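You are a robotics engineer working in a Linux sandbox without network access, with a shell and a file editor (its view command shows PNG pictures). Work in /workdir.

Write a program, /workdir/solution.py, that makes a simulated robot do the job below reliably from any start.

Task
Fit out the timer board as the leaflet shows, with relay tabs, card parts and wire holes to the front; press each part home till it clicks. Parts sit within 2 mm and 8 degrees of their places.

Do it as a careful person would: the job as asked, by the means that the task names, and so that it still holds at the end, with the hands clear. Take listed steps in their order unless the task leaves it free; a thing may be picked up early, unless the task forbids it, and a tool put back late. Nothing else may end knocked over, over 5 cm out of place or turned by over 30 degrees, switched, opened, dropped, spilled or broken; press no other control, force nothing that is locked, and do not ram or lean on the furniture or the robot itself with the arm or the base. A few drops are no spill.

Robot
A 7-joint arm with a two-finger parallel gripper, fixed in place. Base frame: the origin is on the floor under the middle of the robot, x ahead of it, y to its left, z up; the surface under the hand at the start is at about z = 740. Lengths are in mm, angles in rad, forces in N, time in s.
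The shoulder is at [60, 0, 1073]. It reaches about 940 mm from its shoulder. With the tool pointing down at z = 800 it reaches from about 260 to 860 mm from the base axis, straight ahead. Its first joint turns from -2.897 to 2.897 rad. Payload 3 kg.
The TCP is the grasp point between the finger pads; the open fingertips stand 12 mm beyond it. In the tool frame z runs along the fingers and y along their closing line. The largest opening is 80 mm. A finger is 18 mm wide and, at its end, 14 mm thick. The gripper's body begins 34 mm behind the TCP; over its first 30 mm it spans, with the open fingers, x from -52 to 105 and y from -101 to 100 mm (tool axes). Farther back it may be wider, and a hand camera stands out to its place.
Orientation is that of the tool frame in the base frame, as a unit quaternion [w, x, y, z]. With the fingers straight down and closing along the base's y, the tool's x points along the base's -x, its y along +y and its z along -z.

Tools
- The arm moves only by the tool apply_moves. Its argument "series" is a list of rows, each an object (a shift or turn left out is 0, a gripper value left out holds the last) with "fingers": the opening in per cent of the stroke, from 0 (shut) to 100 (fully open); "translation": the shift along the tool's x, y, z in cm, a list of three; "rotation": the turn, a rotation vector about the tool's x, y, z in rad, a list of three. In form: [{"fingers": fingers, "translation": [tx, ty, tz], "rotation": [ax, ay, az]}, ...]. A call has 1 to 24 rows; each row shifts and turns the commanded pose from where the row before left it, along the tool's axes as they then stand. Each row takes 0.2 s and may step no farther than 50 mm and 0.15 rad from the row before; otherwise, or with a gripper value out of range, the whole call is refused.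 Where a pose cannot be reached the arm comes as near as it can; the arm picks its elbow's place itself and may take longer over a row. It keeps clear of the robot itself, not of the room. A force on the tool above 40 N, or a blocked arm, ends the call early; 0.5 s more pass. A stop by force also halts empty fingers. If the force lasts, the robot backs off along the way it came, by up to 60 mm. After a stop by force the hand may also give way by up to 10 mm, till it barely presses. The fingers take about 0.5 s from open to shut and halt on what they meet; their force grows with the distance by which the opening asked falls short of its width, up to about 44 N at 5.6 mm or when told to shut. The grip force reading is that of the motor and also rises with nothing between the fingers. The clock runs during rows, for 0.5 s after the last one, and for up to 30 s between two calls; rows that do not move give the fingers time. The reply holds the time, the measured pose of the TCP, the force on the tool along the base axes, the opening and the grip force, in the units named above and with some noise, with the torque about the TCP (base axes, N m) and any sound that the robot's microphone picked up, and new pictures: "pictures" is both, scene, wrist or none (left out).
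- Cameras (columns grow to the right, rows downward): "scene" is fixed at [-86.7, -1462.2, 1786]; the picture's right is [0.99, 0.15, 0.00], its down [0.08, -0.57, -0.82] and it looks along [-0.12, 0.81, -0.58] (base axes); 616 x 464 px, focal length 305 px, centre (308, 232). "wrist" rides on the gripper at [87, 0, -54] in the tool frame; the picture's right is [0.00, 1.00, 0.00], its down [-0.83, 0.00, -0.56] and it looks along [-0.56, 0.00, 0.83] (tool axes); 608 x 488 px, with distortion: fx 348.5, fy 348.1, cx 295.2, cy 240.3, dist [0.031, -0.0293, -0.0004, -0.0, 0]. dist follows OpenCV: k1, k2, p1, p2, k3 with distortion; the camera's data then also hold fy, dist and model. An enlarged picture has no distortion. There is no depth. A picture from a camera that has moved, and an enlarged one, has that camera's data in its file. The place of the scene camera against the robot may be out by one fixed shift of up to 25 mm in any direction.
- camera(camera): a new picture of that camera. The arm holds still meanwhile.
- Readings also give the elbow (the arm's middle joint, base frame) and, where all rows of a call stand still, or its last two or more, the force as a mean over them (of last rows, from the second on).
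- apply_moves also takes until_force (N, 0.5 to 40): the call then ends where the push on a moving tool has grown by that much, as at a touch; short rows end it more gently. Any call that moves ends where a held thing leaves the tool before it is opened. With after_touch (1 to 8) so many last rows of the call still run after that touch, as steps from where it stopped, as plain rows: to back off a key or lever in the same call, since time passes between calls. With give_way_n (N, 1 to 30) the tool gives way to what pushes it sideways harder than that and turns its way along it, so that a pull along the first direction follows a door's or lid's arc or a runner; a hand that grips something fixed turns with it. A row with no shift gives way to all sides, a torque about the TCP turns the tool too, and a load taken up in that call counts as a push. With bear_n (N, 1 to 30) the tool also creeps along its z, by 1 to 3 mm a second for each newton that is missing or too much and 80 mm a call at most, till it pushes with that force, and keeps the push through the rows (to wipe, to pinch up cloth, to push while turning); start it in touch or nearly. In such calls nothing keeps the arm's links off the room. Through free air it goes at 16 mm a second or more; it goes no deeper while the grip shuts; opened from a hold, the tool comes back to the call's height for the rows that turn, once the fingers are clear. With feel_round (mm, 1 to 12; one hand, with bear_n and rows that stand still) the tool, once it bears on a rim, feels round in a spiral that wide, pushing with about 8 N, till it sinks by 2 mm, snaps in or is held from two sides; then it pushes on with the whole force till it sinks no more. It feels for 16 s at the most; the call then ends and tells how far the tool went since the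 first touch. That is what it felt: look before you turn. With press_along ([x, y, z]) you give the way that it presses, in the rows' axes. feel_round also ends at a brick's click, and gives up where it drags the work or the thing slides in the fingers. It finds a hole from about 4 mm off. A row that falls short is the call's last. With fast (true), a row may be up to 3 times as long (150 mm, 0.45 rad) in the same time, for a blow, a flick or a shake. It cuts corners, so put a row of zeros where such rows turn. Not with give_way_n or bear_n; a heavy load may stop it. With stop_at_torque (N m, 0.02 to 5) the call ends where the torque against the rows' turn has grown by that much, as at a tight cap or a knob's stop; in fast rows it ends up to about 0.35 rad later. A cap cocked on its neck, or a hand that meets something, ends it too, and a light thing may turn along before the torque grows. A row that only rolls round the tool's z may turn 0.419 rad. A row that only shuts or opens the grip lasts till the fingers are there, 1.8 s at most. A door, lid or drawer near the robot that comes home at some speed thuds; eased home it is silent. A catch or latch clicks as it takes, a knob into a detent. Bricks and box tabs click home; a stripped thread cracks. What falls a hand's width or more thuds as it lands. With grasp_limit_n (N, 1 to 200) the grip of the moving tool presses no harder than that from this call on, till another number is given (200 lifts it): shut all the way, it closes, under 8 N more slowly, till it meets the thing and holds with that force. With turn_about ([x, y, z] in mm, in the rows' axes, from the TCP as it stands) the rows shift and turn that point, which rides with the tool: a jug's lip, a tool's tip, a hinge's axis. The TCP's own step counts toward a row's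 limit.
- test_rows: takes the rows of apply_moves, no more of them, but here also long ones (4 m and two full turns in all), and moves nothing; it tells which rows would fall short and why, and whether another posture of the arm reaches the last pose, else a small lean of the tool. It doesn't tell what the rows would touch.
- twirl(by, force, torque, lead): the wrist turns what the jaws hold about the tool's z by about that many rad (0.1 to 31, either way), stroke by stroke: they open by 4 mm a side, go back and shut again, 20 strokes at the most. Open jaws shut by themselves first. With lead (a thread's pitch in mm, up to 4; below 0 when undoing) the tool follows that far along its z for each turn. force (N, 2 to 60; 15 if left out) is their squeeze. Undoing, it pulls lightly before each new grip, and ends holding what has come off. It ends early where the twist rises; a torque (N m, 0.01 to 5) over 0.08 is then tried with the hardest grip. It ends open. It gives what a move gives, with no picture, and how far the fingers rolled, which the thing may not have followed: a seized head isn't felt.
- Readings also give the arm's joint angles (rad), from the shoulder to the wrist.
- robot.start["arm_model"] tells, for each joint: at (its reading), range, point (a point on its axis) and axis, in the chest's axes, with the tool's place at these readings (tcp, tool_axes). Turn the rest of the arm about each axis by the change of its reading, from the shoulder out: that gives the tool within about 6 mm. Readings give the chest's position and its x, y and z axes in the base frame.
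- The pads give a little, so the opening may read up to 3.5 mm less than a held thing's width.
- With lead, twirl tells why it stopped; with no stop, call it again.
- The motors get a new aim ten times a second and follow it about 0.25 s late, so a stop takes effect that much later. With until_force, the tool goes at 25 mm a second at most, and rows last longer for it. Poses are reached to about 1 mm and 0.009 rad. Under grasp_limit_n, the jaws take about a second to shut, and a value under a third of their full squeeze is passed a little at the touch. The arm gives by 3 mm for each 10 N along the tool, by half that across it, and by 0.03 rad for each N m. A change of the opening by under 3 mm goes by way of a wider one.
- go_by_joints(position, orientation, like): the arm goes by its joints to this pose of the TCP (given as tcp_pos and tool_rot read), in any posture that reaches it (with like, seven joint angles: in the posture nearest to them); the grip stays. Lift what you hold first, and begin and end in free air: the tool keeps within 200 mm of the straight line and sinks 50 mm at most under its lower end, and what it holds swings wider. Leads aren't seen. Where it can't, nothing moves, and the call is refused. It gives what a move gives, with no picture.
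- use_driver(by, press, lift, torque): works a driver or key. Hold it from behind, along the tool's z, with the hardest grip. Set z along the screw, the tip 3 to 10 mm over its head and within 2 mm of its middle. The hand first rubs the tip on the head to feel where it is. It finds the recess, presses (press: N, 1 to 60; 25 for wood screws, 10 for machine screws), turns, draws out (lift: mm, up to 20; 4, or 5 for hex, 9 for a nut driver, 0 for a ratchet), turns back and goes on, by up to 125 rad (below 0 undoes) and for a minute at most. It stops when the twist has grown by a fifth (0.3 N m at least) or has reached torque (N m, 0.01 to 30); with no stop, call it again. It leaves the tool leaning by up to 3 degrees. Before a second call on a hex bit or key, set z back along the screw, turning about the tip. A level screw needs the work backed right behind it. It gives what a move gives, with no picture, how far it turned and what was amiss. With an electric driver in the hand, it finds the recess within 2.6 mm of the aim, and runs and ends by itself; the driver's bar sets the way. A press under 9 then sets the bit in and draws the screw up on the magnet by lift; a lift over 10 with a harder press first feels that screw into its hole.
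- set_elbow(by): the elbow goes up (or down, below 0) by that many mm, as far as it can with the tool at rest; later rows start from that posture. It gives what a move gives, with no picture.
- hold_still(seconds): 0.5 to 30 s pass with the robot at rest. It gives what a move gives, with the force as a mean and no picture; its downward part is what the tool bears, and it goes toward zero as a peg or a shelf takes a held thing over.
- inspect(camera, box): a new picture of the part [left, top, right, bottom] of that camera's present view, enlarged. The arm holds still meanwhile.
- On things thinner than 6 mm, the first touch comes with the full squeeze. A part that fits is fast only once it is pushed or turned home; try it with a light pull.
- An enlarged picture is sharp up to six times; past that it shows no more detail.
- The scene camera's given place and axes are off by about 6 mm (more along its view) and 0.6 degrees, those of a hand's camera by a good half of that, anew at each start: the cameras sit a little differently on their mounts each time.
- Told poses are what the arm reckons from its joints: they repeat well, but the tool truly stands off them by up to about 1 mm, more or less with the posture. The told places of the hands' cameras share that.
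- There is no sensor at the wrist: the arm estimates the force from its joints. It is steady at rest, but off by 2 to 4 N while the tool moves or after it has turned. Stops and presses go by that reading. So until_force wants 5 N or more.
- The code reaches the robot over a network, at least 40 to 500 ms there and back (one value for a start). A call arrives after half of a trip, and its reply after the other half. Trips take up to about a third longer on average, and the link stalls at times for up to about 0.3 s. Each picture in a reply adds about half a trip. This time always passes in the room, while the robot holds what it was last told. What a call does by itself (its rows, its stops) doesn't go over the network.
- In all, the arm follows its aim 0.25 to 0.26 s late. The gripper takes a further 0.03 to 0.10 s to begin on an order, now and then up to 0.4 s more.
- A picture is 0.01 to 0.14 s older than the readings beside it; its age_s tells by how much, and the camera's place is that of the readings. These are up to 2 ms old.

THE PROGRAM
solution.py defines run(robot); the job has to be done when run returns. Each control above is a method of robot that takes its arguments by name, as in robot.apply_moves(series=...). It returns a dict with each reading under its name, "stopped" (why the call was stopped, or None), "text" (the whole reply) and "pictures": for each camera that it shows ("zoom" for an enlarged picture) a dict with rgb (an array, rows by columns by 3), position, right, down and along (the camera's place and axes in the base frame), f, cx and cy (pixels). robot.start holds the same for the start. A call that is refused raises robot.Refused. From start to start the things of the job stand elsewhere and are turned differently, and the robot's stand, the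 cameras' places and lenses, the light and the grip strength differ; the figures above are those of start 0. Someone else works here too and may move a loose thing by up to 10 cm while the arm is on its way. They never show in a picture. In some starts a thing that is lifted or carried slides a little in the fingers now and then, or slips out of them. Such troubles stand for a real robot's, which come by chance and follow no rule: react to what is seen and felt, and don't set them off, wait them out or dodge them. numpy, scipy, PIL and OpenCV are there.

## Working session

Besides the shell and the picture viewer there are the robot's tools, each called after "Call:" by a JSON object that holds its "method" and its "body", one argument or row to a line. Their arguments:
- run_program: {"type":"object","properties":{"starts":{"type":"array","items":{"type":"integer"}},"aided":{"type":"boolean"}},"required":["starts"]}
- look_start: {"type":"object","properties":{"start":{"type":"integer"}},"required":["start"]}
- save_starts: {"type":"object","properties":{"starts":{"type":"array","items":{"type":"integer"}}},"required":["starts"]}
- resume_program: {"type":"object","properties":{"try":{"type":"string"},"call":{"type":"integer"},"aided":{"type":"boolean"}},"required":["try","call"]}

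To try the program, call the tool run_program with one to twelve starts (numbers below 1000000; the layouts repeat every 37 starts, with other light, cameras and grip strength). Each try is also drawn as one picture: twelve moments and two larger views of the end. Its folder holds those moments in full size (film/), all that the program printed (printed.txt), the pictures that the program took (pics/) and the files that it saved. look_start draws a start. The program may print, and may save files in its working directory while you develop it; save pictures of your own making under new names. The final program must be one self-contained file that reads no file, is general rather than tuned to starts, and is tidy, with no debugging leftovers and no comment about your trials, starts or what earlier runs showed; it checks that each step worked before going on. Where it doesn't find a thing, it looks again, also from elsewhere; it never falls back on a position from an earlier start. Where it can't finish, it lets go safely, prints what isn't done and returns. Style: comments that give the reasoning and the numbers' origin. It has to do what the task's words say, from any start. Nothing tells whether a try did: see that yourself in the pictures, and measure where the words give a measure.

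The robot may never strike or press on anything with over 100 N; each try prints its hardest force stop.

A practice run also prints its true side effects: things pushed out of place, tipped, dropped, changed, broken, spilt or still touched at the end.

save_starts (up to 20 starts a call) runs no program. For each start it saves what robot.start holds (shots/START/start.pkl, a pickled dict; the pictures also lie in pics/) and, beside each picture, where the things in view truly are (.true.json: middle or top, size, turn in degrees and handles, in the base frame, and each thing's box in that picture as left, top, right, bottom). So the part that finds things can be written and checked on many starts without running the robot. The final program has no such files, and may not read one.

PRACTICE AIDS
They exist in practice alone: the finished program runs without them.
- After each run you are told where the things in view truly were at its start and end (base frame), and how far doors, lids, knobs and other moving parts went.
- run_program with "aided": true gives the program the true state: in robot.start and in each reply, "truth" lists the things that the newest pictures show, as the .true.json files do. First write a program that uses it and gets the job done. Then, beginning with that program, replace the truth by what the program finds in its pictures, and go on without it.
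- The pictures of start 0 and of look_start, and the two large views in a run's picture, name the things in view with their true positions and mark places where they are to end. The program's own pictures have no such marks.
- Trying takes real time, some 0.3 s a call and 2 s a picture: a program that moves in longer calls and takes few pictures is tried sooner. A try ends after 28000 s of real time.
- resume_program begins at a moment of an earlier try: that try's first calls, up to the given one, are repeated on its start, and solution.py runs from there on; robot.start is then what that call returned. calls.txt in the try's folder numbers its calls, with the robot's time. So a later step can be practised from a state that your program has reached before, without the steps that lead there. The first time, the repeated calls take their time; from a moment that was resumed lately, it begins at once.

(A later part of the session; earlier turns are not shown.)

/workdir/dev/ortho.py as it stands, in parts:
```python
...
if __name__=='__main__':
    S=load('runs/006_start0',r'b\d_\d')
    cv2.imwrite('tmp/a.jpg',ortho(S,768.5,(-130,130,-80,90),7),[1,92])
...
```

View /workdir/tmp/a.jpg

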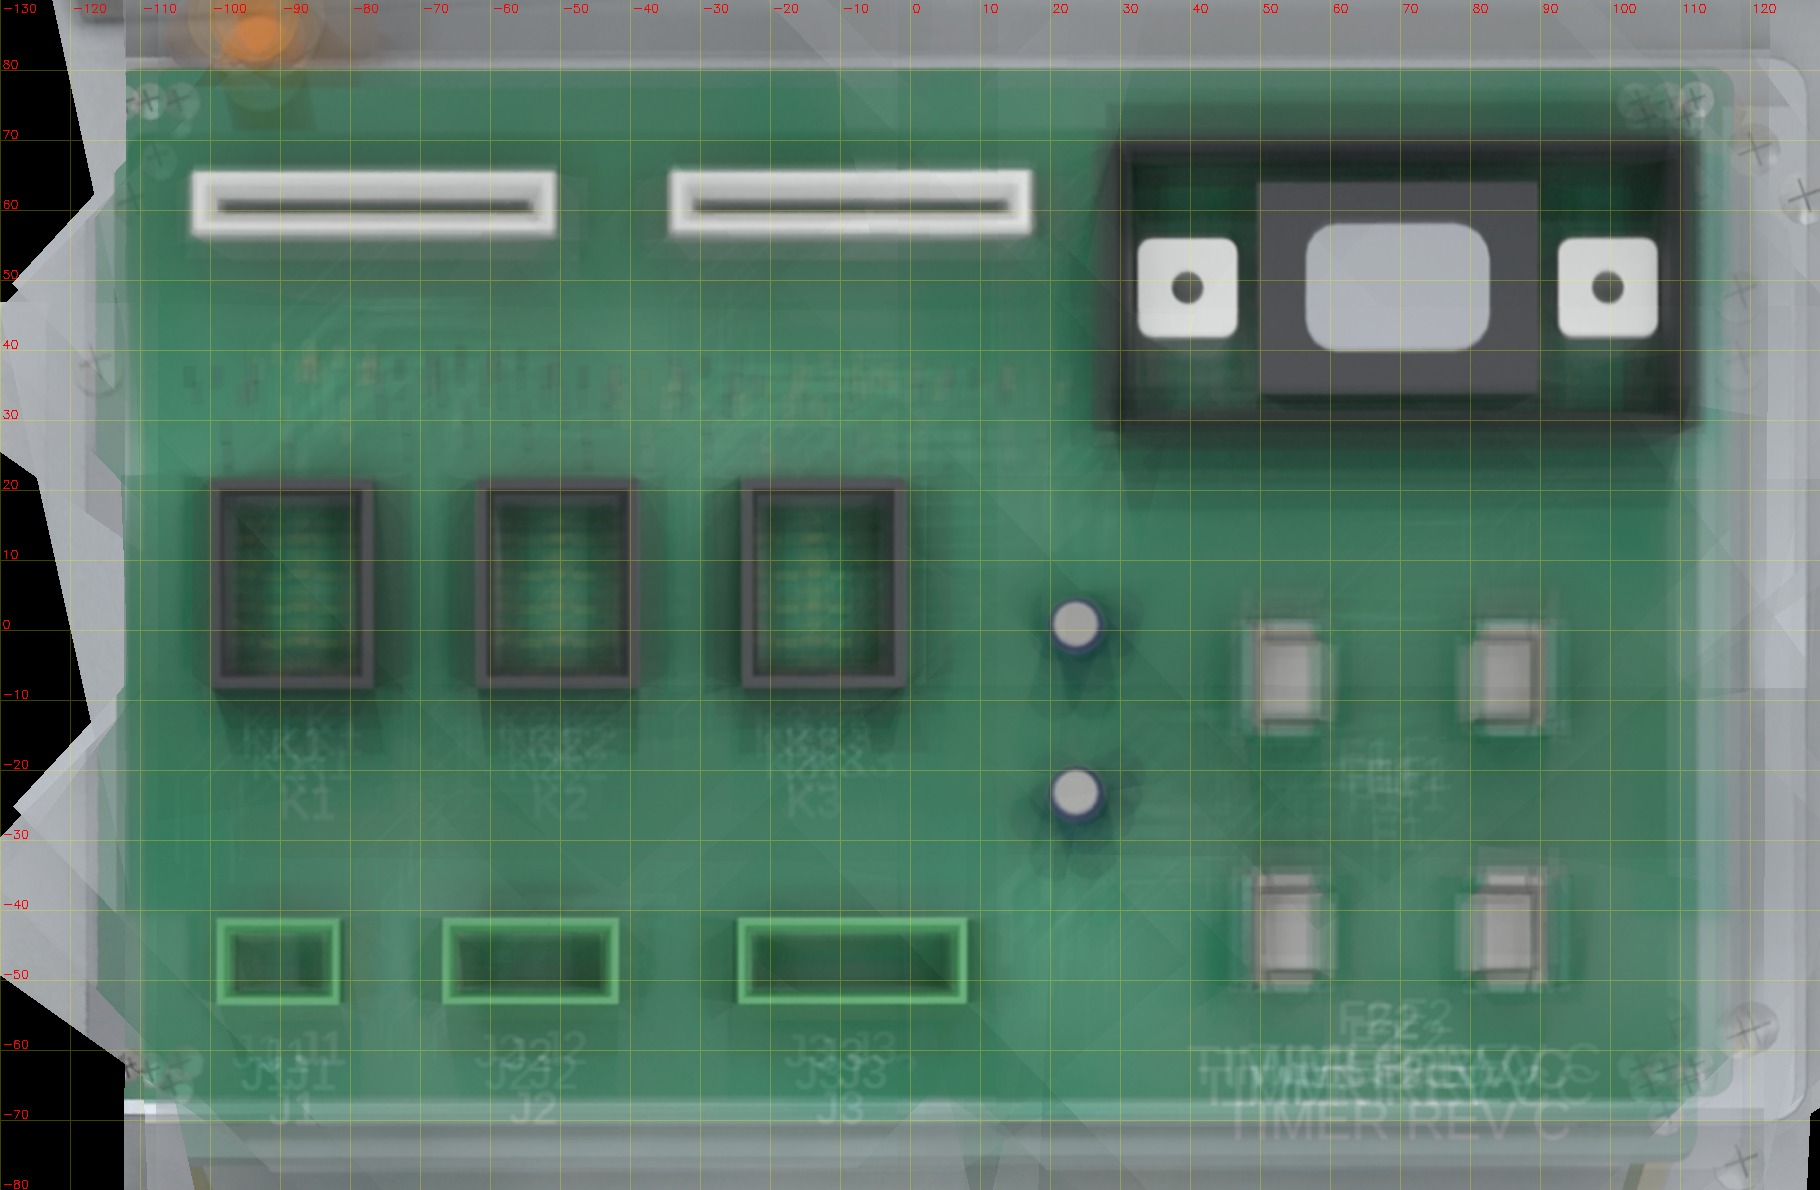

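View /workdir/tmp/b.jpg

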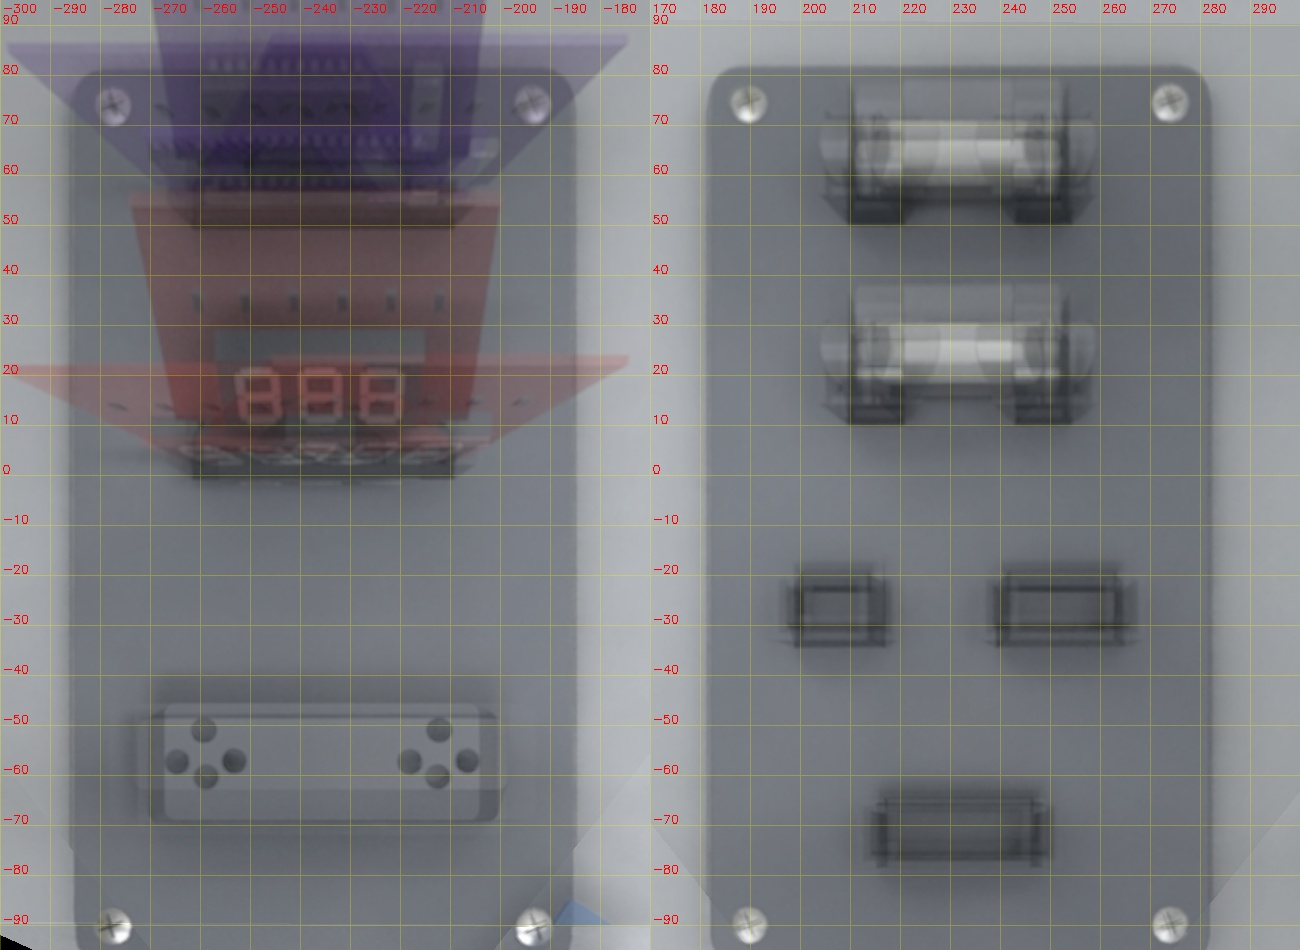

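```bash
cd /workdir; mkdir -p src; cat > src/10_geometry.py <<'E'
import itertools

import cv2
import numpy as np
from scipy.optimize import least_squares
from scipy.spatial import ConvexHull
from scipy.spatial.transform import Rotation

# ---------------------------------------------------------------------------------------------
# Geometry. Poses are 4 x 4 matrices, lengths are in mm and angles in rad.
# ---------------------------------------------------------------------------------------------
X, Y, Z = np.eye(3)
inv = np.linalg.inv
norm = np.linalg.norm


def turn(vector):
    """The rotation matrix of a rotation vector."""
    return cv2.Rodrigues(np.array(vector, float))[0]


def turn_vector(matrix):
    return Rotation.from_matrix(matrix[:3, :3]).as_rotvec()


def pose(position=(0, 0, 0), rotation=np.eye(3)):
    matrix = np.eye(4)
    matrix[:3, :3], matrix[:3, 3] = rotation, position
    return matrix


def carry(frame, points):
    """Points given in `frame`, in the frame that `frame` itself is given in."""
    return np.asarray(points, float) @ frame[:3, :3].T + frame[:3, 3]


def shifted(frame, by):
    return pose(by) @ frame


def turned_about(point, vector):
    """The motion that turns by a rotation vector about a point."""
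    return pose(point, turn(vector)) @ pose(-np.asarray(point, float))


def wrap(angle):
    return (angle + np.pi) % (2 * np.pi) - np.pi


def angle_between(a, b):
    return np.arctan2(norm(np.cross(a, b)), np.dot(a, b))


def swing(a, b):
    """The shortest rotation vector that takes direction a to direction b."""
    axis = np.cross(a, b)
    return axis / max(norm(axis), 1e-12) * angle_between(a, b)


class Solid:
    """A convex piece of a thing, or a flat mark on it (then it has a `facing`).

    `tone` tells how it stands out from what lies around it in a picture (None: not reliably).
    """

    def __init__(self, corners, tone=None, facing=None, opaque=True):
        self.corners, self.tone, self.facing = np.array(corners, float), tone, facing
        self.opaque = opaque and facing is None
        if self.opaque:
            self.planes = np.unique(ConvexHull(self.corners).equations.round(6), axis=0)

    def moved(self, frame):
        """A copy in another frame."""
        copy = Solid(carry(frame, self.corners), self.tone, opaque=False)
        copy.opaque = self.opaque
        if self.facing is not None:
            copy.facing = frame[:3, :3] @ self.facing
        if self.opaque:
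            copy.planes = self.planes @ inv(frame)
        return copy

    def entry(self, eye, points):
        """Where the rays from eye (0) through points (1) enter the piece; inf where they miss."""
        height = self.planes[:, :3] @ eye + self.planes[:, 3]
        rate = (points - eye) @ self.planes[:, :3].T
        at = -height / np.where(abs(rate) < 1e-9, 1e-9, rate)
        enter = np.where(rate < 0, at, 0).max(1)
        leave = np.where(rate >= 0, at, np.inf).min(1)
        return np.where(enter < leave, enter, np.inf)


def oblong(x, y, width, depth, radius=0.0):
    """The outline of a rectangle with rounded corners."""
    angles = np.linspace(0, np.pi / 2, 4) if radius else np.zeros(1)
    return np.array([(x + sx * (width / 2 - radius + radius * np.cos(a)),
                      y + sy * (depth / 2 - radius + radius * np.sin(a)))
                     for sx in (-1, 1) for sy in (-1, 1) for a in angles])


def circle(x, y, diameter):
    angles = np.arange(24) * np.pi / 12
    return np.c_[x + diameter / 2 * np.cos(angles), y + diameter / 2 * np.sin(angles)]


def at_height(outline, z):
    return np.c_[outline, np.full(len(outline), z)]


def box(x, y, width, depth, foot, top, tone=None, radius=0.0, bevel=0.0, opaque=True):
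    rings = [at_height(oblong(x, y, width, depth, radius), z) for z in (foot, top - bevel)]
    if bevel:
        inner = oblong(x, y, width - 2 * bevel, depth - 2 * bevel, max(radius - bevel, 0))
        rings.append(at_height(inner, top))
    return Solid(np.vstack(rings), tone, opaque=opaque)


def turned_piece(profile, tone=None, x=0, y=0):
    """A round piece about an upright axis, from (z, diameter) pairs."""
    return Solid(np.vstack([at_height(circle(x, y, d), z) for z, d in profile]), tone)


def top_mark(outline, z, tone):
    return Solid(at_height(outline, z), tone, facing=Z)


def front_mark(outline, y, tone):
    return Solid(at_height(outline, y)[:, [0, 2, 1]], tone, facing=-Y)


def moved(solids, frame):
    return [solid.moved(frame) for solid in solids]


def corners_of(solids):
    return np.vstack([solid.corners for solid in solids])
E
cat > src/30_vision.py <<'E'
# ---------------------------------------------------------------------------------------------
# Pictures, and fitting the models' outlines to them
# ---------------------------------------------------------------------------------------------
# Each colour's lead over the others, as weights of red, green and blue. Divided by the
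# brightness it is the same on lit and shaded faces, and near zero on anything grey.
HUES = {"green": (-1, 1.4, -0.4), "blue": (-1, 0, 1), "yellow": (0.4, 0.6, -1),
        "orange": (1, -0.3, -0.7), "red": (1, -0.6, -0.4), "purple": (0.3, -1, 0.7)}


def tone_of(rgb, tone):
    """How strongly colours show a tone; a clear edge is a step of 0.2 or more."""
    bright = rgb.mean(-1)
    if tone in HUES:
        return rgb @ np.float32(HUES[tone]) / (bright + 25) / 2
    return np.log(bright + 25) * (-1 if tone == "dark" else 1)


class Camera:
    """What calibration adds to the told data of the wrist camera, and its colour cast."""

    def __init__(self):
        self.mount, self.lens, self.gains = np.eye(4), 1.0, np.ones(3, np.float32)


class Shot:
    """One undistorted wrist picture. `frame` is the camera's pose: x right, y down, z ahead."""

    def __init__(self, picture, camera, tool, gap):
        self.camera, self.tool, self.gap = camera, tool, gap
        self.raw, self.told_f = picture["rgb"], picture["f"]
        self.centre = np.array([picture["cx"], picture["cy"]])
        if "dist" in picture:
            lens = np.array([[self.told_f, 0, self.centre[0]],
                             [0, picture["fy"], self.centre[1]], [0, 0, 1]])
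            square = lens.copy()
            square[1, 1] = self.told_f
            maps = cv2.initUndistortRectifyMap(lens, np.array(picture["dist"], float), None, square,
                                               self.raw.shape[1::-1], cv2.CV_32FC1)
            self.raw = cv2.remap(self.raw, *maps, cv2.INTER_LINEAR, borderMode=cv2.BORDER_REPLICATE)
        axes = np.stack([picture["right"], picture["down"], picture["along"]], 1)
        self.told = pose(picture["position"], Rotation.from_matrix(axes).as_matrix())
        self.size = np.array(self.raw.shape[1::-1])

    @property
    def rgb(self):
        return cv2.GaussianBlur(self.raw.astype(np.float32), (0, 0), 0.6) * self.camera.gains

    @property
    def frame(self):
        return self.told @ self.camera.mount

    @property
    def eye(self):
        return self.frame[:3, 3]

    @property
    def f(self):
        return self.told_f * self.camera.lens

    def project(self, points):
        seen = carry(inv(self.frame), points)
        return seen[..., :2] / np.maximum(seen[..., 2:], 5.0) * self.f + self.centre

    def rays(self, pixels):
        flat = (np.asarray(pixels, float) - self.centre) / self.f
        return np.concatenate([flat, np.ones_like(flat[..., :1])], -1) @ self.frame[:3, :3].T

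    def on_level(self, pixels, z):
        rays = self.rays(pixels)
        return self.eye + rays * ((z - self.eye[2]) / rays[..., 2:])

    def inside(self, pixels, margin=0):
        return np.all((pixels >= margin) & (pixels <= self.size - 1 - margin), -1)

    def scale(self, point):
        """Pixels per mm at a point."""
        return self.f / max(carry(inv(self.frame), point)[2], 5.0)

    def fingers(self):
        return moved(finger_solids(self.gap), self.tool)

    def cover(self, solids, grow=0):
        """The mask of the pixels that solids cover, grown by some pixels."""
        mask = np.zeros(self.raw.shape[:2], np.uint8)
        for solid in solids:
            hull = cv2.convexHull(np.int32(self.project(solid.corners).clip(-3e4, 3e4) * 8))
            cv2.fillConvexPoly(mask, hull, 1, shift=3)
        if grow:
            mask = cv2.dilate(mask, cv2.getStructuringElement(cv2.MORPH_ELLIPSE, (2 * grow + 1,) * 2))
        return mask > 0


def outline_points(shot, solids, blockers, spacing=5):
    """Points on the visible outlines of solids: places, outward picture normals and tones."""
    eye, points, normals, owners = shot.eye, [], [], []
    for number, solid in enumerate(solids):
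        if solid.tone is None:
            continue
        if solid.facing is not None and angle_between(solid.facing, eye - solid.corners[0]) > 1.35:
            continue
        flat = shot.project(solid.corners)
        if np.any(flat.max(0) < 0) or np.any(flat.min(0) > shot.size):
            continue
        hull = cv2.convexHull(np.float32(flat), returnPoints=False)[:, 0]
        sides = flat[np.roll(hull, -1)] - flat[hull]
        lengths = norm(sides, axis=1) + 1e-9
        ends = np.cumsum(lengths)
        count = int(np.clip(ends[-1] / spacing, 8, 400))
        along = (np.arange(count) + 0.5) * ends[-1] / count
        side = np.searchsorted(ends, along)
        left = ((ends[side] - along) / lengths[side])[:, None]
        points.append(solid.corners[hull[side]] * left
                      + solid.corners[np.roll(hull, -1)[side]] * (1 - left))
        normals.append(sides[side, ::-1] * (1, -1) / lengths[side, None])
        owners += [number] * count
    if not points:
        return np.zeros((0, 3)), np.zeros((0, 2)), np.array([], str)
    points, normals, owners = np.vstack(points), np.vstack(normals), np.array(owners)
    tones = np.array([str(solid.tone) for solid in solids])[owners]
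    pixels = shot.project(points)
    keep = shot.inside(pixels, 3)
    # Look just past each point: something nearer hides it, and its like behind it leaves no edge.
    beside = points + 0.25 * normals @ shot.frame[:3, :2].T
    nearer = 1 - 0.8 / norm(points - eye, axis=1)
    for number, solid in enumerate(list(solids) + list(blockers)):
        if solid.opaque:
            flat = shot.project(solid.corners)
            test = np.flatnonzero(keep & (owners != number)
                                  & np.all((pixels > flat.min(0) - 4) & (pixels < flat.max(0) + 4), 1))
            entry = solid.entry(eye, beside[test])
            alike = (tones[test] == solid.tone) & (solid.tone != "any")
            keep[test] = (entry > nearer[test]) & ~(alike & np.isfinite(entry))
    return points[keep], normals[keep], tones[keep]


def find_edges(shot, rgb, points, normals, tones, reach):
    """Search `reach` pixels along each normal for the edge: its offset, and how clear it is (0..1)."""
    steps = np.arange(-np.ceil(reach) - 2, np.ceil(reach) + 2.1, 0.5)
    spots = np.float32(shot.project(points)[:, None] + normals[:, None] * steps[:, None])
    profile = cv2.remap(rgb, spots[..., 0], spots[..., 1], cv2.INTER_LINEAR,
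                        borderMode=cv2.BORDER_REPLICATE)
    drop = np.zeros((len(points), len(steps) - 6))
    for tone in set(tones):
        level = tone_of(profile[tones == tone], tone)
        fall = level[:, :-6] - level[:, 6:]
        drop[tones == tone] = abs(fall) if tone == "any" else fall
    # The tone picks the edge, but the plain colour slope places it: that one isn't biased.
    slope = norm(profile[:, 2:-4] - profile[:, 4:-2], axis=2)
    clear = np.clip((drop - 0.03) / 0.17, 0, 1)
    offsets = steps[3:-3]
    peak = np.zeros_like(slope, bool)
    peak[:, 1:-1] = (slope[:, 1:-1] >= slope[:, :-2]) & (slope[:, 1:-1] > slope[:, 2:])
    merit = peak * np.sqrt(drop.clip(0)) * clear * np.exp(-0.5 * (offsets / reach) ** 2)
    best = merit.argmax(1).clip(1, len(offsets) - 2)
    rows = np.arange(len(points))
    before, here, after = (slope[rows, best + k] for k in (-1, 0, 1))
    fine = 0.25 * (after - before) / np.maximum(2 * here - before - after, 1e-3)
    return offsets[best] + fine.clip(-0.25, 0.25), clear[rows, best] * (merit[rows, best] > 0)


def fit(shots, solids, place, spread, reaches, blockers=(), start=None):
    """Fit a model's outlines to pictures. Returns the parameters and the share of outline found.

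    place(parameters, shot) gives the model's pose; `spread` holds each parameter's expected size,
    and `reaches` how far (mm) edges are looked for in each round. The last round only scores.
    """
    spread = np.asarray(spread, float)
    values = np.zeros(len(spread)) if start is None else np.array(start, float)
    pictures = [shot.rgb for shot in shots]
    hiding = [shot.fingers() + list(blockers) for shot in shots]
    for round_number, reach in enumerate(reaches):
        found, hits, total = [], 0.0, 0
        for shot, rgb, hidden_by in zip(shots, pictures, hiding):
            frame = place(values, shot)
            points, normals, tones = outline_points(shot, moved(solids, frame), hidden_by)
            if len(points) < 4:
                continue
            pixels = max(reach * shot.scale(points.mean(0)), 1.2)
            offsets, clear = find_edges(shot, rgb, points, normals, tones, pixels)
            targets = shot.project(points) + normals * offsets[:, None]
            found.append((shot, carry(inv(frame), points), normals, targets, clear, pixels))
            hits, total = hits + np.sum(clear * (abs(offsets) < pixels)), total + len(points)
        if not found or round_number == len(reaches) - 1:
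            return values, hits / max(total, 20)

        def misses(trial):
            """Softened, so that a wrongly picked edge counts little; the spreads as a prior."""
            parts = [trial / spread]
            for shot, points, normals, targets, clear, pixels in found:
                seen = shot.project(carry(place(trial, shot), points))
                miss = np.sum((seen - targets) * normals, 1) / (0.4 * pixels)
                parts.append(0.7 * clear * np.sign(miss) * np.sqrt(np.log1p(miss ** 2)))
            return np.concatenate(parts)

        values = least_squares(misses, values, x_scale=spread, method="lm", xtol=1e-3, ftol=1e-4,
                               max_nfev=8 * (len(values) + 1)).x
E
cat > dev/dimfit.py <<'E'
import sys,pickle,re
for f in ('10_geometry','30_vision'): exec(open(f'src/{f}.py').read())
def finger_solids(gap): return []
cam=Camera(); x=np.load('tmp/cal0.npy'); cam.mount=pose(x[3:6],turn(x[:3])); cam.lens=1+x[6]
def load(run,pat):
    out=[]
    for e in pickle.load(open(run+'/log.pkl','rb')):
        if e[0] and re.fullmatch(pat,e[0]) and e[1].get('pictures'):
            s=Shot(e[1]['pictures'].get('zoom') or e[1]['pictures']['wrist'],cam,np.eye(4),80); s.tag=e[0]; out.append(s)
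    return out
def draw(shot,solids,blockers=()):
    im=shot.raw[:,:,::-1].copy(); P,n,t=outline_points(shot,solids,blockers,4)
    for u in shot.project(P): cv2.circle(im,tuple(np.int32(u*8)),6,(255,0,255),-1,cv2.LINE_AA,3)
    o=np.zeros((488,608,3),np.uint8); o[:im.shape[0],:im.shape[1]]=im[:488,:608]; return o[::-1,::-1]
def sheet(ims,out,cols=3,k=1):
    while len(ims)%cols: ims.append(ims[0]*0)
    cv2.imwrite(out,cv2.resize(np.vstack([np.hstack(ims[i:i+cols]) for i in range(0,len(ims),cols)]),None,fx=k,fy=k,interpolation=cv2.INTER_AREA),[1,90])
def dimfit(shots,model,dims,T0,free=(1,1,1,0,0,1),reaches=(3,2,1,.6,.4,.3),jit=0.15,fixed=2):
    """fit pose + dims, with a little per-shot camera jitter"""
    keys=list(dims); d0=np.array([dims[k] for k in keys],float); v=np.zeros(6+len(keys)+3*len(shots))
    def T(v,i=None):
        M=pose(T0[:3,3]+v[:3]+(0 if i is None else v[6+len(keys)+3*i:][:3]),turn(v[3:6])@T0[:3,:3]); return M
    for it,reach in enumerate(reaches):
        dd=d0+v[6:6+len(keys)]; S=model(**dict(zip(keys,dd))); V=corners_of(S)
        dV=[(corners_of(model(**dict(zip(keys,dd+0.01*e))))-V)/0.01 for e in np.eye(len(keys))]
        own=np.concatenate([[i]*len(s.corners) for i,s in enumerate(S)]); found=[]
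        for i,sh in enumerate(shots):
            W=moved(S,T(v,i)); P,n,t=outline_points(sh,W,[],4)
            if len(P)<4: continue
            px=max(1.2,reach*sh.scale(P.mean(0))); off,cl=find_edges(sh,sh.rgb,P,n,t,px); Pm=carry(inv(T(v,i)),P)
            # find the segment each point lies on
            A=[];B=[]
            for j,s in enumerate(W):
                h=cv2.convexHull(np.float32(sh.project(s.corners)),returnPoints=False)[:,0]+np.flatnonzero(own==j)[0]; A+=list(h); B+=list(np.roll(h,-1))
            A=np.array(A);B=np.array(B); e=V[B]-V[A]; tt=np.clip(np.einsum('psk,sk->ps',Pm[:,None]-V[A],e)/(np.sum(e*e,1)+1e-12),0,1)
            k=norm(Pm[:,None]-V[A]-tt[...,None]*e,axis=2).argmin(1); tt=tt[np.arange(len(k)),k][:,None]
            J=np.array([d[A[k]]*(1-tt)+d[B[k]]*tt for d in dV]).reshape(len(keys),len(Pm),3)
            found.append((i,sh,Pm,J,n,sh.project(P)+n*off[:,None],cl,px))
        v0=v.copy()
        sp=np.r_[np.where(free,[5,5,5,.2,.2,.2],1e-5),[2 if it>=fixed else 1e-4]*len(keys),[jit/5]*(3*len(shots))]
        def f(v):
            r=[v/sp]
            for i,sh,Pm,J,n,tg,cl,px in found:
                m=np.sum((sh.project(carry(T(v,i),Pm+np.tensordot((v-v0)[6:6+len(keys)],J,1)))-tg)*n,1)/(.4*px); r.append(.7*cl*np.sign(m)*np.sqrt(np.log1p(m*m)))
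            return np.concatenate(r)
        v=least_squares(f,v,x_scale=sp,method='lm',max_nfev=6*len(v)).x
    dd=dict(zip(keys,(d0+v[6:6+len(keys)]).round(2).tolist())); print(model.__name__,T(v)[:3,3].round(2),np.degrees(turn_vector(T(v))).round(2),dd,'jit',v[6+len(keys):].std().round(2),'clear',np.mean(np.concatenate([x[6] for x in found])).round(2))
    return [draw(sh,moved(model(**dd),T(v,i))) for i,sh in enumerate(shots)]
def at(x,y,z,deg): return pose((x,y,z),turn(Z*np.radians(deg)))
E
cat > dev/d1.py <<'E'
exec(open('dev/dimfit.py').read())
def relay(w,d,zf,zt,r,bv,fw,fd,tw,td,ty,tz):
    return [box(0,0,w,d,zf,zt,'yellow',r,bv),box(0,0,fw,fd,1,zf,'dark'),box(0,ty,tw,td,zt,tz,'light',1.2)]
def block(w,d,zf,zt,bv,fw,fd,sy,sd,hz,hw,hh,p):
    return [box(0,0,w,d,zf,zt,'green',0,bv),box(0,0,fw,fd,0.8,zf,'green')]+[top_mark(circle(k*p,sy,sd),zt+.1,'any') for k in(-1,0,1)]+[front_mark(oblong(k*p,hz,hw,hh),-d/2-.05,'dark') for k in(-1,0,1)]
def pin(d,zf,zt,bv,sd,td,tz):
    return [turned_piece([(zf,d),(zt-bv,d),(zt,d-2*bv)],'orange'),turned_piece([(0,td),(tz,sd),(zf,sd)],'orange')]
def card(w,t,zf,zt,dw,dd,d0,d1):
    return [box(0,0,w,t,zf,zt,'red'),box(0,-t/2-dd/2,dw,dd,d0,d1,'dark')]
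def sink(w,d,t,hx,hd,fl,ft,fp,zt):
    return [box(0,0,w,d,0,t,None,1.5),top_mark(oblong(0,0,w,d,1.5),t,'any')]+[top_mark(circle(k*hx,0,hd),t,'dark') for k in(-1,1)]+[box(0,k*fp,fl,ft,t,zt) for k in range(-4,5)]+[top_mark(oblong(0,k*fp,fl,ft),zt,'light') for k in range(-4,5)]
R='runs/005_start0'; F=(1,1,0,0,0,1)
a=dimfit(load(R,r'rel\dz'),relay,dict(w=22,d=28,zf=7,zt=40,r=1.5,bv=.8,fw=18,fd=24,tw=13,td=6,ty=-9,tz=41),at(440,-54,740.5,-18),F)
a+=dimfit(load(R,r'med\dz'),block,dict(w=23,d=13,zf=8,zt=23,bv=.5,fw=20,fd=7,sy=2,sd=4.8,hz=14,hw=4.5,hh=6,p=7.6),at(451,-266,740.5,-112),F)
a+=dimfit(load(R,r'pin\dz'),pin,dict(d=13,zf=10,zt=23,bv=1,sd=4,td=1.5,tz=2.5),at(561,267,740.5,0),(1,1,0,0,0,0))
sheet(a,'tmp/a.jpg',3,.8)
T=at(600,185,745.5,-90)@pose((0,-2,0),turn(X*0.06))
T=pose((603.5,185,745.5),turn(Z*-np.pi/2)@turn(X*0.07))
b=dimfit(load(R,r'red\dz'),card,dict(w=56,t=1.6,zf=8,zt=50,dw=38,dd=5,d0=11,d1=27),T,(1,1,0,1,1,1))
b+=dimfit(load(R,r'sink[12]z'),sink,dict(w=76,d=36,t=4,hx=30,hd=5.5,fl=36,ft=1.4,fp=4.25,zt=26),at(462,-125,740.5,29),F,(1.5,1,1,.6,.4,.3))
sheet(b,'tmp/b.jpg',3,.8)
E
./py dev/d1.py
```

```text
relay [439.13 -53.76 740.5 ] [ -0.    -0.   -17.61] {'w': 21.3, 'd': 27.91, 'zf': 8.16, 'zt': 41.19, 'r': 1.29, 'bv': 1.85, 'fw': 15.67, 'fd': 24.33, 'tw': 12.08, 'td': 5.98, 'ty': -9.38, 'tz': 41.4} jit 0.06 clear 0.83
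block [ 450.55 -266.68  740.5 ] [  -0.    -0.  -112.1] {'w': 22.51, 'd': 13.04, 'zf': 7.55, 'zt': 22.86, 'bv': 0.42, 'fw': 20.62, 'fd': 7.63, 'sy': 2.01, 'sd': 4.65, 'hz': 14.31, 'hw': 4.52, 'hh': 6.11, 'p': 7.63} jit 0.06 clear 0.81
pin [560.38 267.74 740.5 ] [-0. -0. -0.] {'d': 12.97, 'zf': 10.43, 'zt': 22.46, 'bv': 0.97, 'sd': 4.03, 'td': 2.36, 'tz': 1.83} jit 0.03 clear 0.85
card [603.05 185.39 745.5 ] [  2.66  -2.82 -90.01] {'w': 55.88, 't': 1.51, 'zf': 8.97, 'zt': 49.64, 'dw': 38.2, 'dd': 4.66, 'd0': 10.15, 'd1': 27.08} jit 0.02 clear 0.67
sink [ 461.75 -124.82  740.5 ] [-0.   -0.   28.55] {'w': 76.32, 'd': 36.05, 't': 3.12, 'hx': 30.13, 'hd': 5.31, 'fl': 35.94, 'ft': 1.75, 'fp': 4.28, 'zt': 25.38} jit 0.07 clear 0.92
```

View /workdir/tmp/a.jpg

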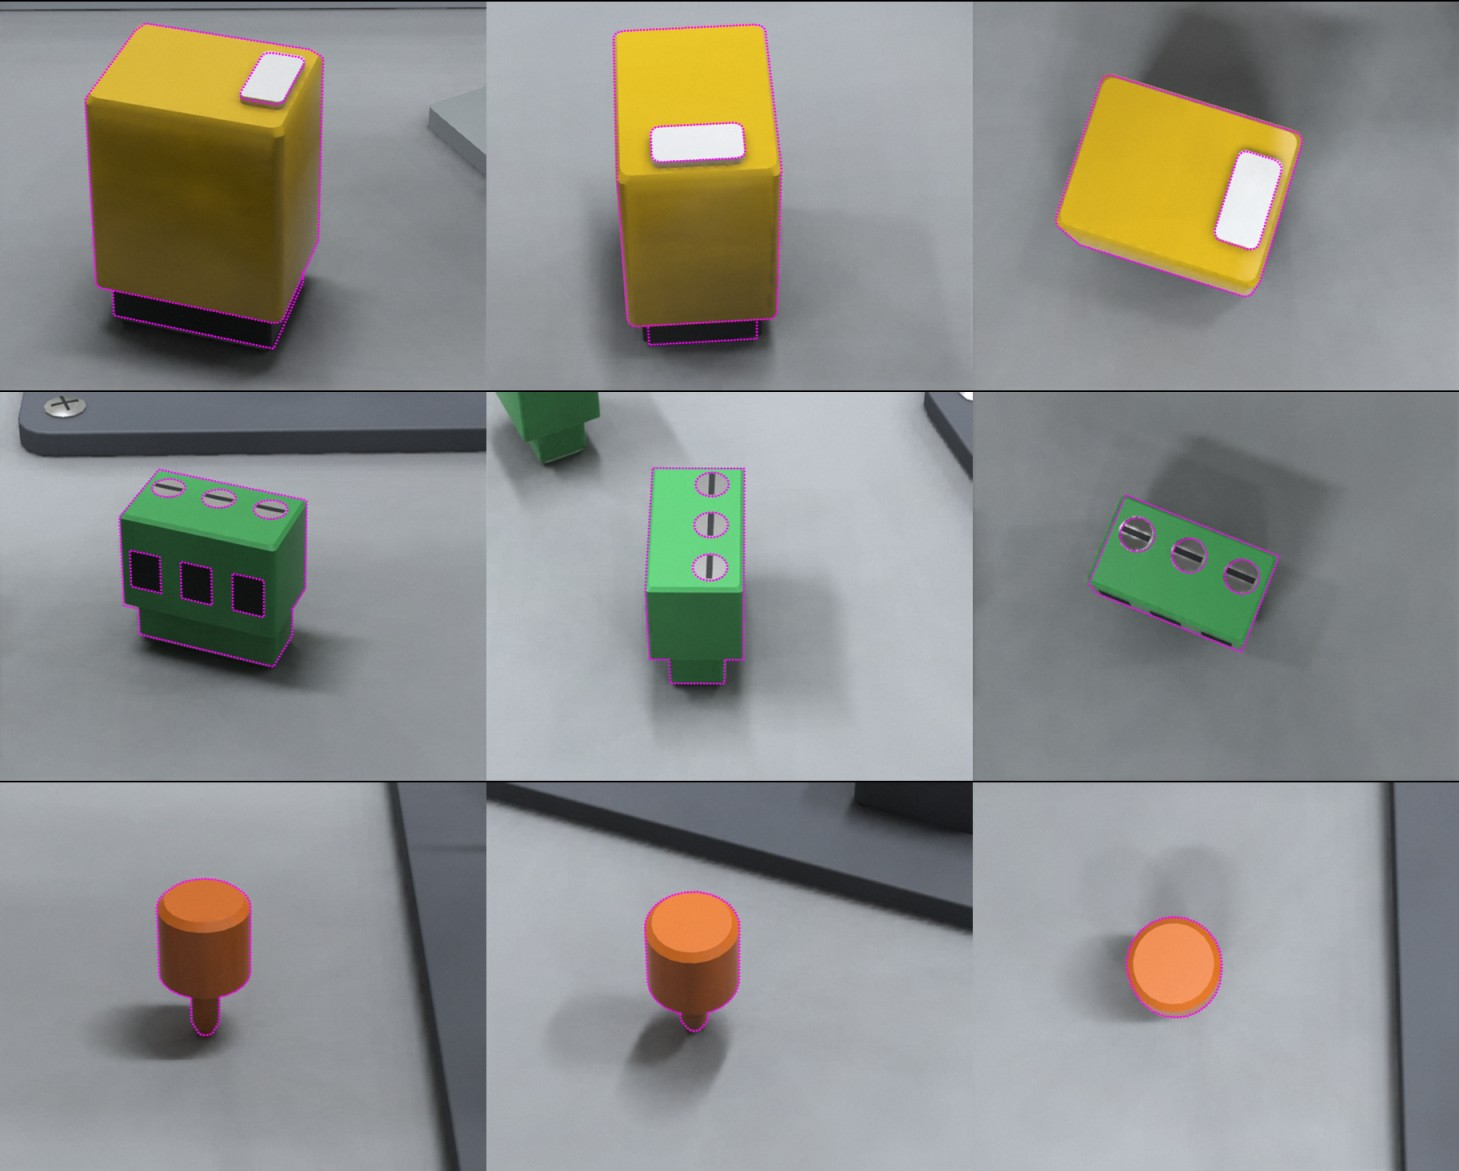

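View /workdir/tmp/b.jpg

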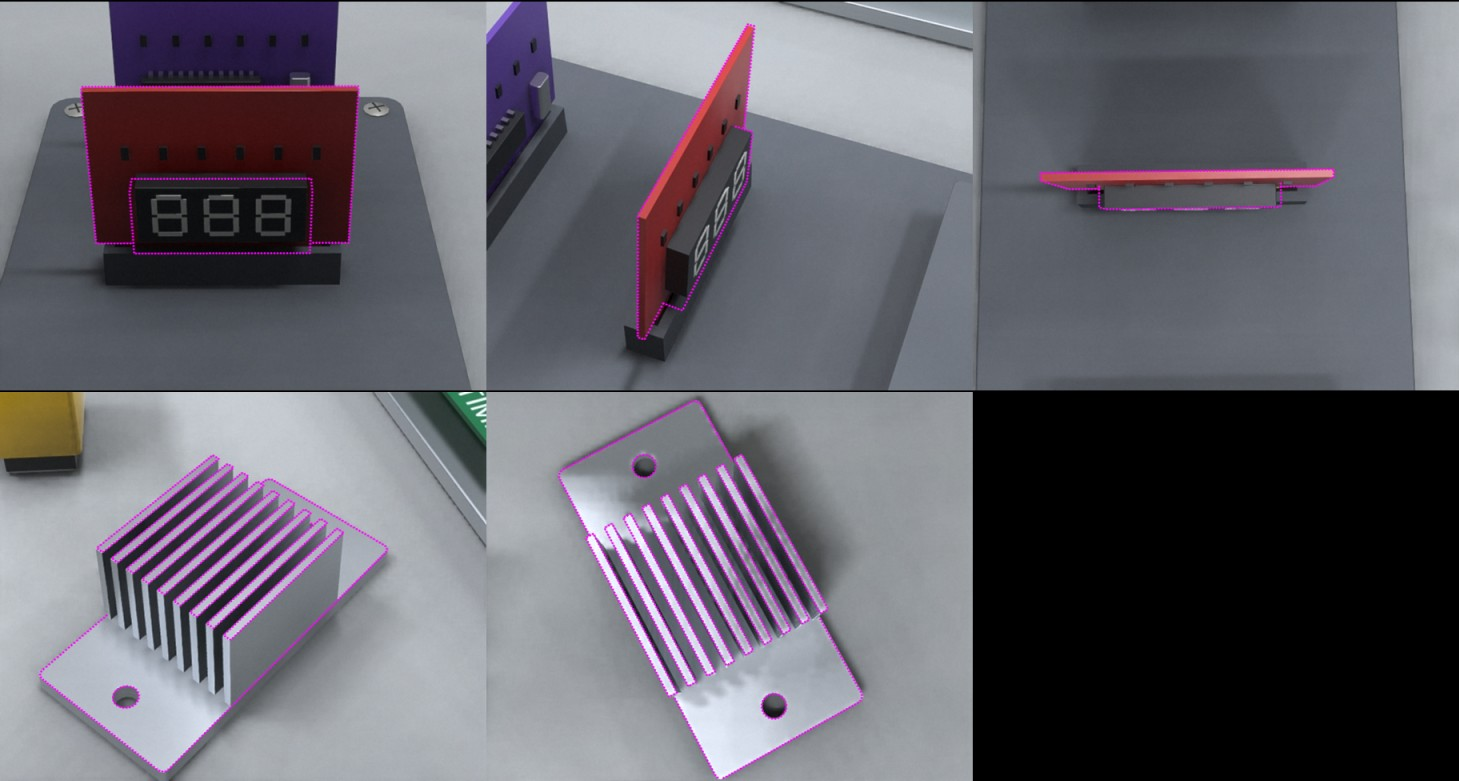

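```bash
cd /workdir; cat > dev/d2.py <<'E'
exec(open('dev/dimfit.py').read())
def board(W,D,zb,sx1,sx2,sy,sw,sd,sz,kx1,kx3,ky,kw,kd,kz,jy,jd,jz,j1,j2,j3,jw,hx,hy,pz,ph,spz,fw,fd,fz,fy1,fy2,cz):
    S=[box(0,0,W,D,zb-1.6,zb,'green',3)]
    S+=[box(x,sy,sw,sd,zb,sz,'light') for x in(sx1,sx2)]
    S+=[box(x,ky,kw,kd,zb,kz,'dark') for x in(kx1,(kx1+kx3)/2,kx3)]
    S+=[top_mark(oblong(x,jy,jw+7.62*i,jd),jz,'light') for i,x in enumerate((j1,j2,j3))]
    S+=[top_mark(oblong(hx+k*30,hy,14,14,2),pz,'light') for k in(-1,1)]+[top_mark(circle(hx+k*30,hy,ph),pz,'dark') for k in(-1,1)]
    S+=[top_mark(oblong(hx,hy,26,18,4.5),spz,'light'),box(hx,hy,fw,fd,zb,fz,'dark',opaque=False)]
    S+=[box(hx,hy+k*(fd/2-1),fw,2,zb,fz) for k in(-1,1)]+[box(hx+k*(fw/2-1),hy,2,fd,zb,fz) for k in(-1,1)]
    S+=[top_mark(oblong(70+k*15,y+j*7,9,1.6),cz,'any') for k in(-1,1) for j in(-1,1) for y in (fy1,fy2)]
    return S
S=load('runs/006_start0',r'b[0246]_\d')
a=dimfit(S,board,dict(W=224,D=146,zb=20.6,sx1=-76,sx2=-8,sy=56,sw=52,sd=9.4,sz=29,kx1=-88,kx3=-12,ky=2,kw=23.4,kd=29.7,kz=27.6,jy=-52,jd=12.2,jz=28,j1=-90,j2=-54,j3=-8,jw=17.6,hx=70,hy=44,pz=28.6,ph=4.4,spz=28.6,fw=83,fd=43,fz=34,fy1=-12,fy2=-48,cz=31),at(605,-49.7,740,-90),(1,1,0,0,0,1),(1,2,1.5,.8,.5,.3),fixed=1)
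sheet([a[i] for i in (0,1,2,3,5,6)],'tmp/a.jpg',3,1)
def tray(W,D,t,y0,fy,fp,fz,fx):
    S=[box(0,y0,W,D,0,t,'dark',8)]
    for y in (fy,fy-fp):
        r=lambda x,d:at_height(circle(y,fz,d),fx+x)[:,[2,0,1]]
        S+=[Solid(np.vstack([r(-10,9.8),r(10,9.8)]),'light'),Solid(np.vstack([r(-19,10.3),r(-10,10.3)]),'any'),Solid(np.vstack([r(19,10.3),r(10,10.3)]),'any')]
    return S
def rack(W,D,t,y0,hy,hw,hd,hz,hx):
    return [box(0,y0,W,D,0,t,'dark',8),top_mark(oblong(0,hy,hw,hd,1.5),hz,'any')]+[top_mark(circle(k*hx,hy,4.6),hz,'dark') for k in(-1,1)]
b=dimfit(load('runs/006_start0',r'tray[03]z')+load('runs/005_start0',r'fuse\dz'),tray,dict(W=100,D=180,t=5,y0=0,fy=65,fp=39,fz=16,fx=1),at(592,-280,740,-90),(1,1,0,0,0,0),(2,2,1.5,.8,.5,.3),fixed=0)
b+=dimfit(load('runs/006_start0',r'rack\dz'),rack,dict(W=100,D=180,t=5,y0=0,hy=-55,hw=60,hd=20,hz=17,hx=22),at(592,185,740,-90),(1,1,0,0,0,0),(2,2,1.5,.8,.5,.3),fixed=0)
sheet([b[i] for i in (1,2,4,5,6,8)],'tmp/b.jpg',3,.8)
# finger outline on the plane x=9
L=pickle.load(open('runs/006_start0/log.pkl','rb'))
e=[e for e in L if e[0]=='hand4'][0]; s=Shot(e[1]['pictures']['wrist'],cam,None,12); q=e[3]; T=pose(e[2],Rotation.from_quat([*q[1:],q[0]]).as_matrix())
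print(inv(T)@s.told, (inv(T)@s.frame)[:3,3])
yy,zz=np.meshgrid(np.arange(-50,50,.1),np.arange(-45,20,.1)); uv=np.float32(s.project(carry(T,np.stack([9+0*yy,yy,zz],-1))))
im=cv2.remap(s.raw,uv[...,0],uv[...,1],cv2.INTER_CUBIC)[:,:,::-1].copy()
for g in range(-50,50,5): cv2.line(im,((g+50)*10,0),((g+50)*10,650),(0,255,255) if g%10==0 else (0,120,120),1); cv2.putText(im,str(g),((g+50)*10,640),0,.4,(0,0,255))
for g in range(-45,20,5): cv2.line(im,(0,(g+45)*10),(1000,(g+45)*10),(0,255,255) if g%10==0 else (0,120,120),1); cv2.putText(im,str(g),(0,(g+45)*10),0,.4,(0,0,255))
cv2.imwrite('tmp/c.jpg',im)
E
./py dev/d2.py
```

```text
board [606.74 -49.82 740.  ] [ -0.    -0.   -89.95] {'W': 229.86, 'D': 150.01, 'zb': 20.51, 'sx1': -76.18, 'sx2': -8.06, 'sy': 54.02, 'sw': 51.5, 'sd': 9.02, 'sz': 29.64, 'kx1': -87.86, 'kx3': -12.28, 'ky': -0.04, 'kw': 23.51, 'kd': 29.5, 'kz': 24.18, 'jy': -53.97, 'jd': 12.3, 'jz': 28.49, 'j1': -90.1, 'j2': -54.07, 'j3': -8.08, 'jw': 17.52, 'hx': 69.89, 'hy': 41.93, 'pz': 28.82, 'ph': 4.54, 'spz': 28.92, 'fw': 79.18, 'fd': 39.38, 'fz': 33.69, 'fy1': -13.45, 'fy2': -49.36, 'cz': 31.9} jit 0.07 clear 0.79
tray [ 591.64 -282.03  740.  ] [  0.  -0. -90.] {'W': 100.59, 'D': 180.81, 't': 4.15, 'y0': 0.41, 'fy': 64.54, 'fp': 37.94, 'fz': 15.79, 'fx': -0.28} jit 0.04 clear 0.85
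rack [590.41 185.36 740.  ] [ -0.  -0. -90.] {'W': 99.97, 'D': 179.96, 't': 5.15, 'y0': 1.01, 'hy': -56.27, 'hw': 60.71, 'hd': 19.24, 'hz': 18.52, 'hx': 22.0} jit 0.03 clear 0.66
[[ 4.81136471e-04 -8.26778569e-01 -5.62527303e-01  8.71258990e+01]
 [ 9.99999720e-01  7.20025874e-04 -2.02951260e-04  7.41152071e-01]
 [ 5.72829965e-04 -5.62527048e-01  8.26778684e-01 -5.33642991e+01]
 [ 0.00000000e+00  0.00000000e+00  0.00000000e+00  1.00000000e+00]] [ 91.12162734  -3.39809912 -61.04741951]
```

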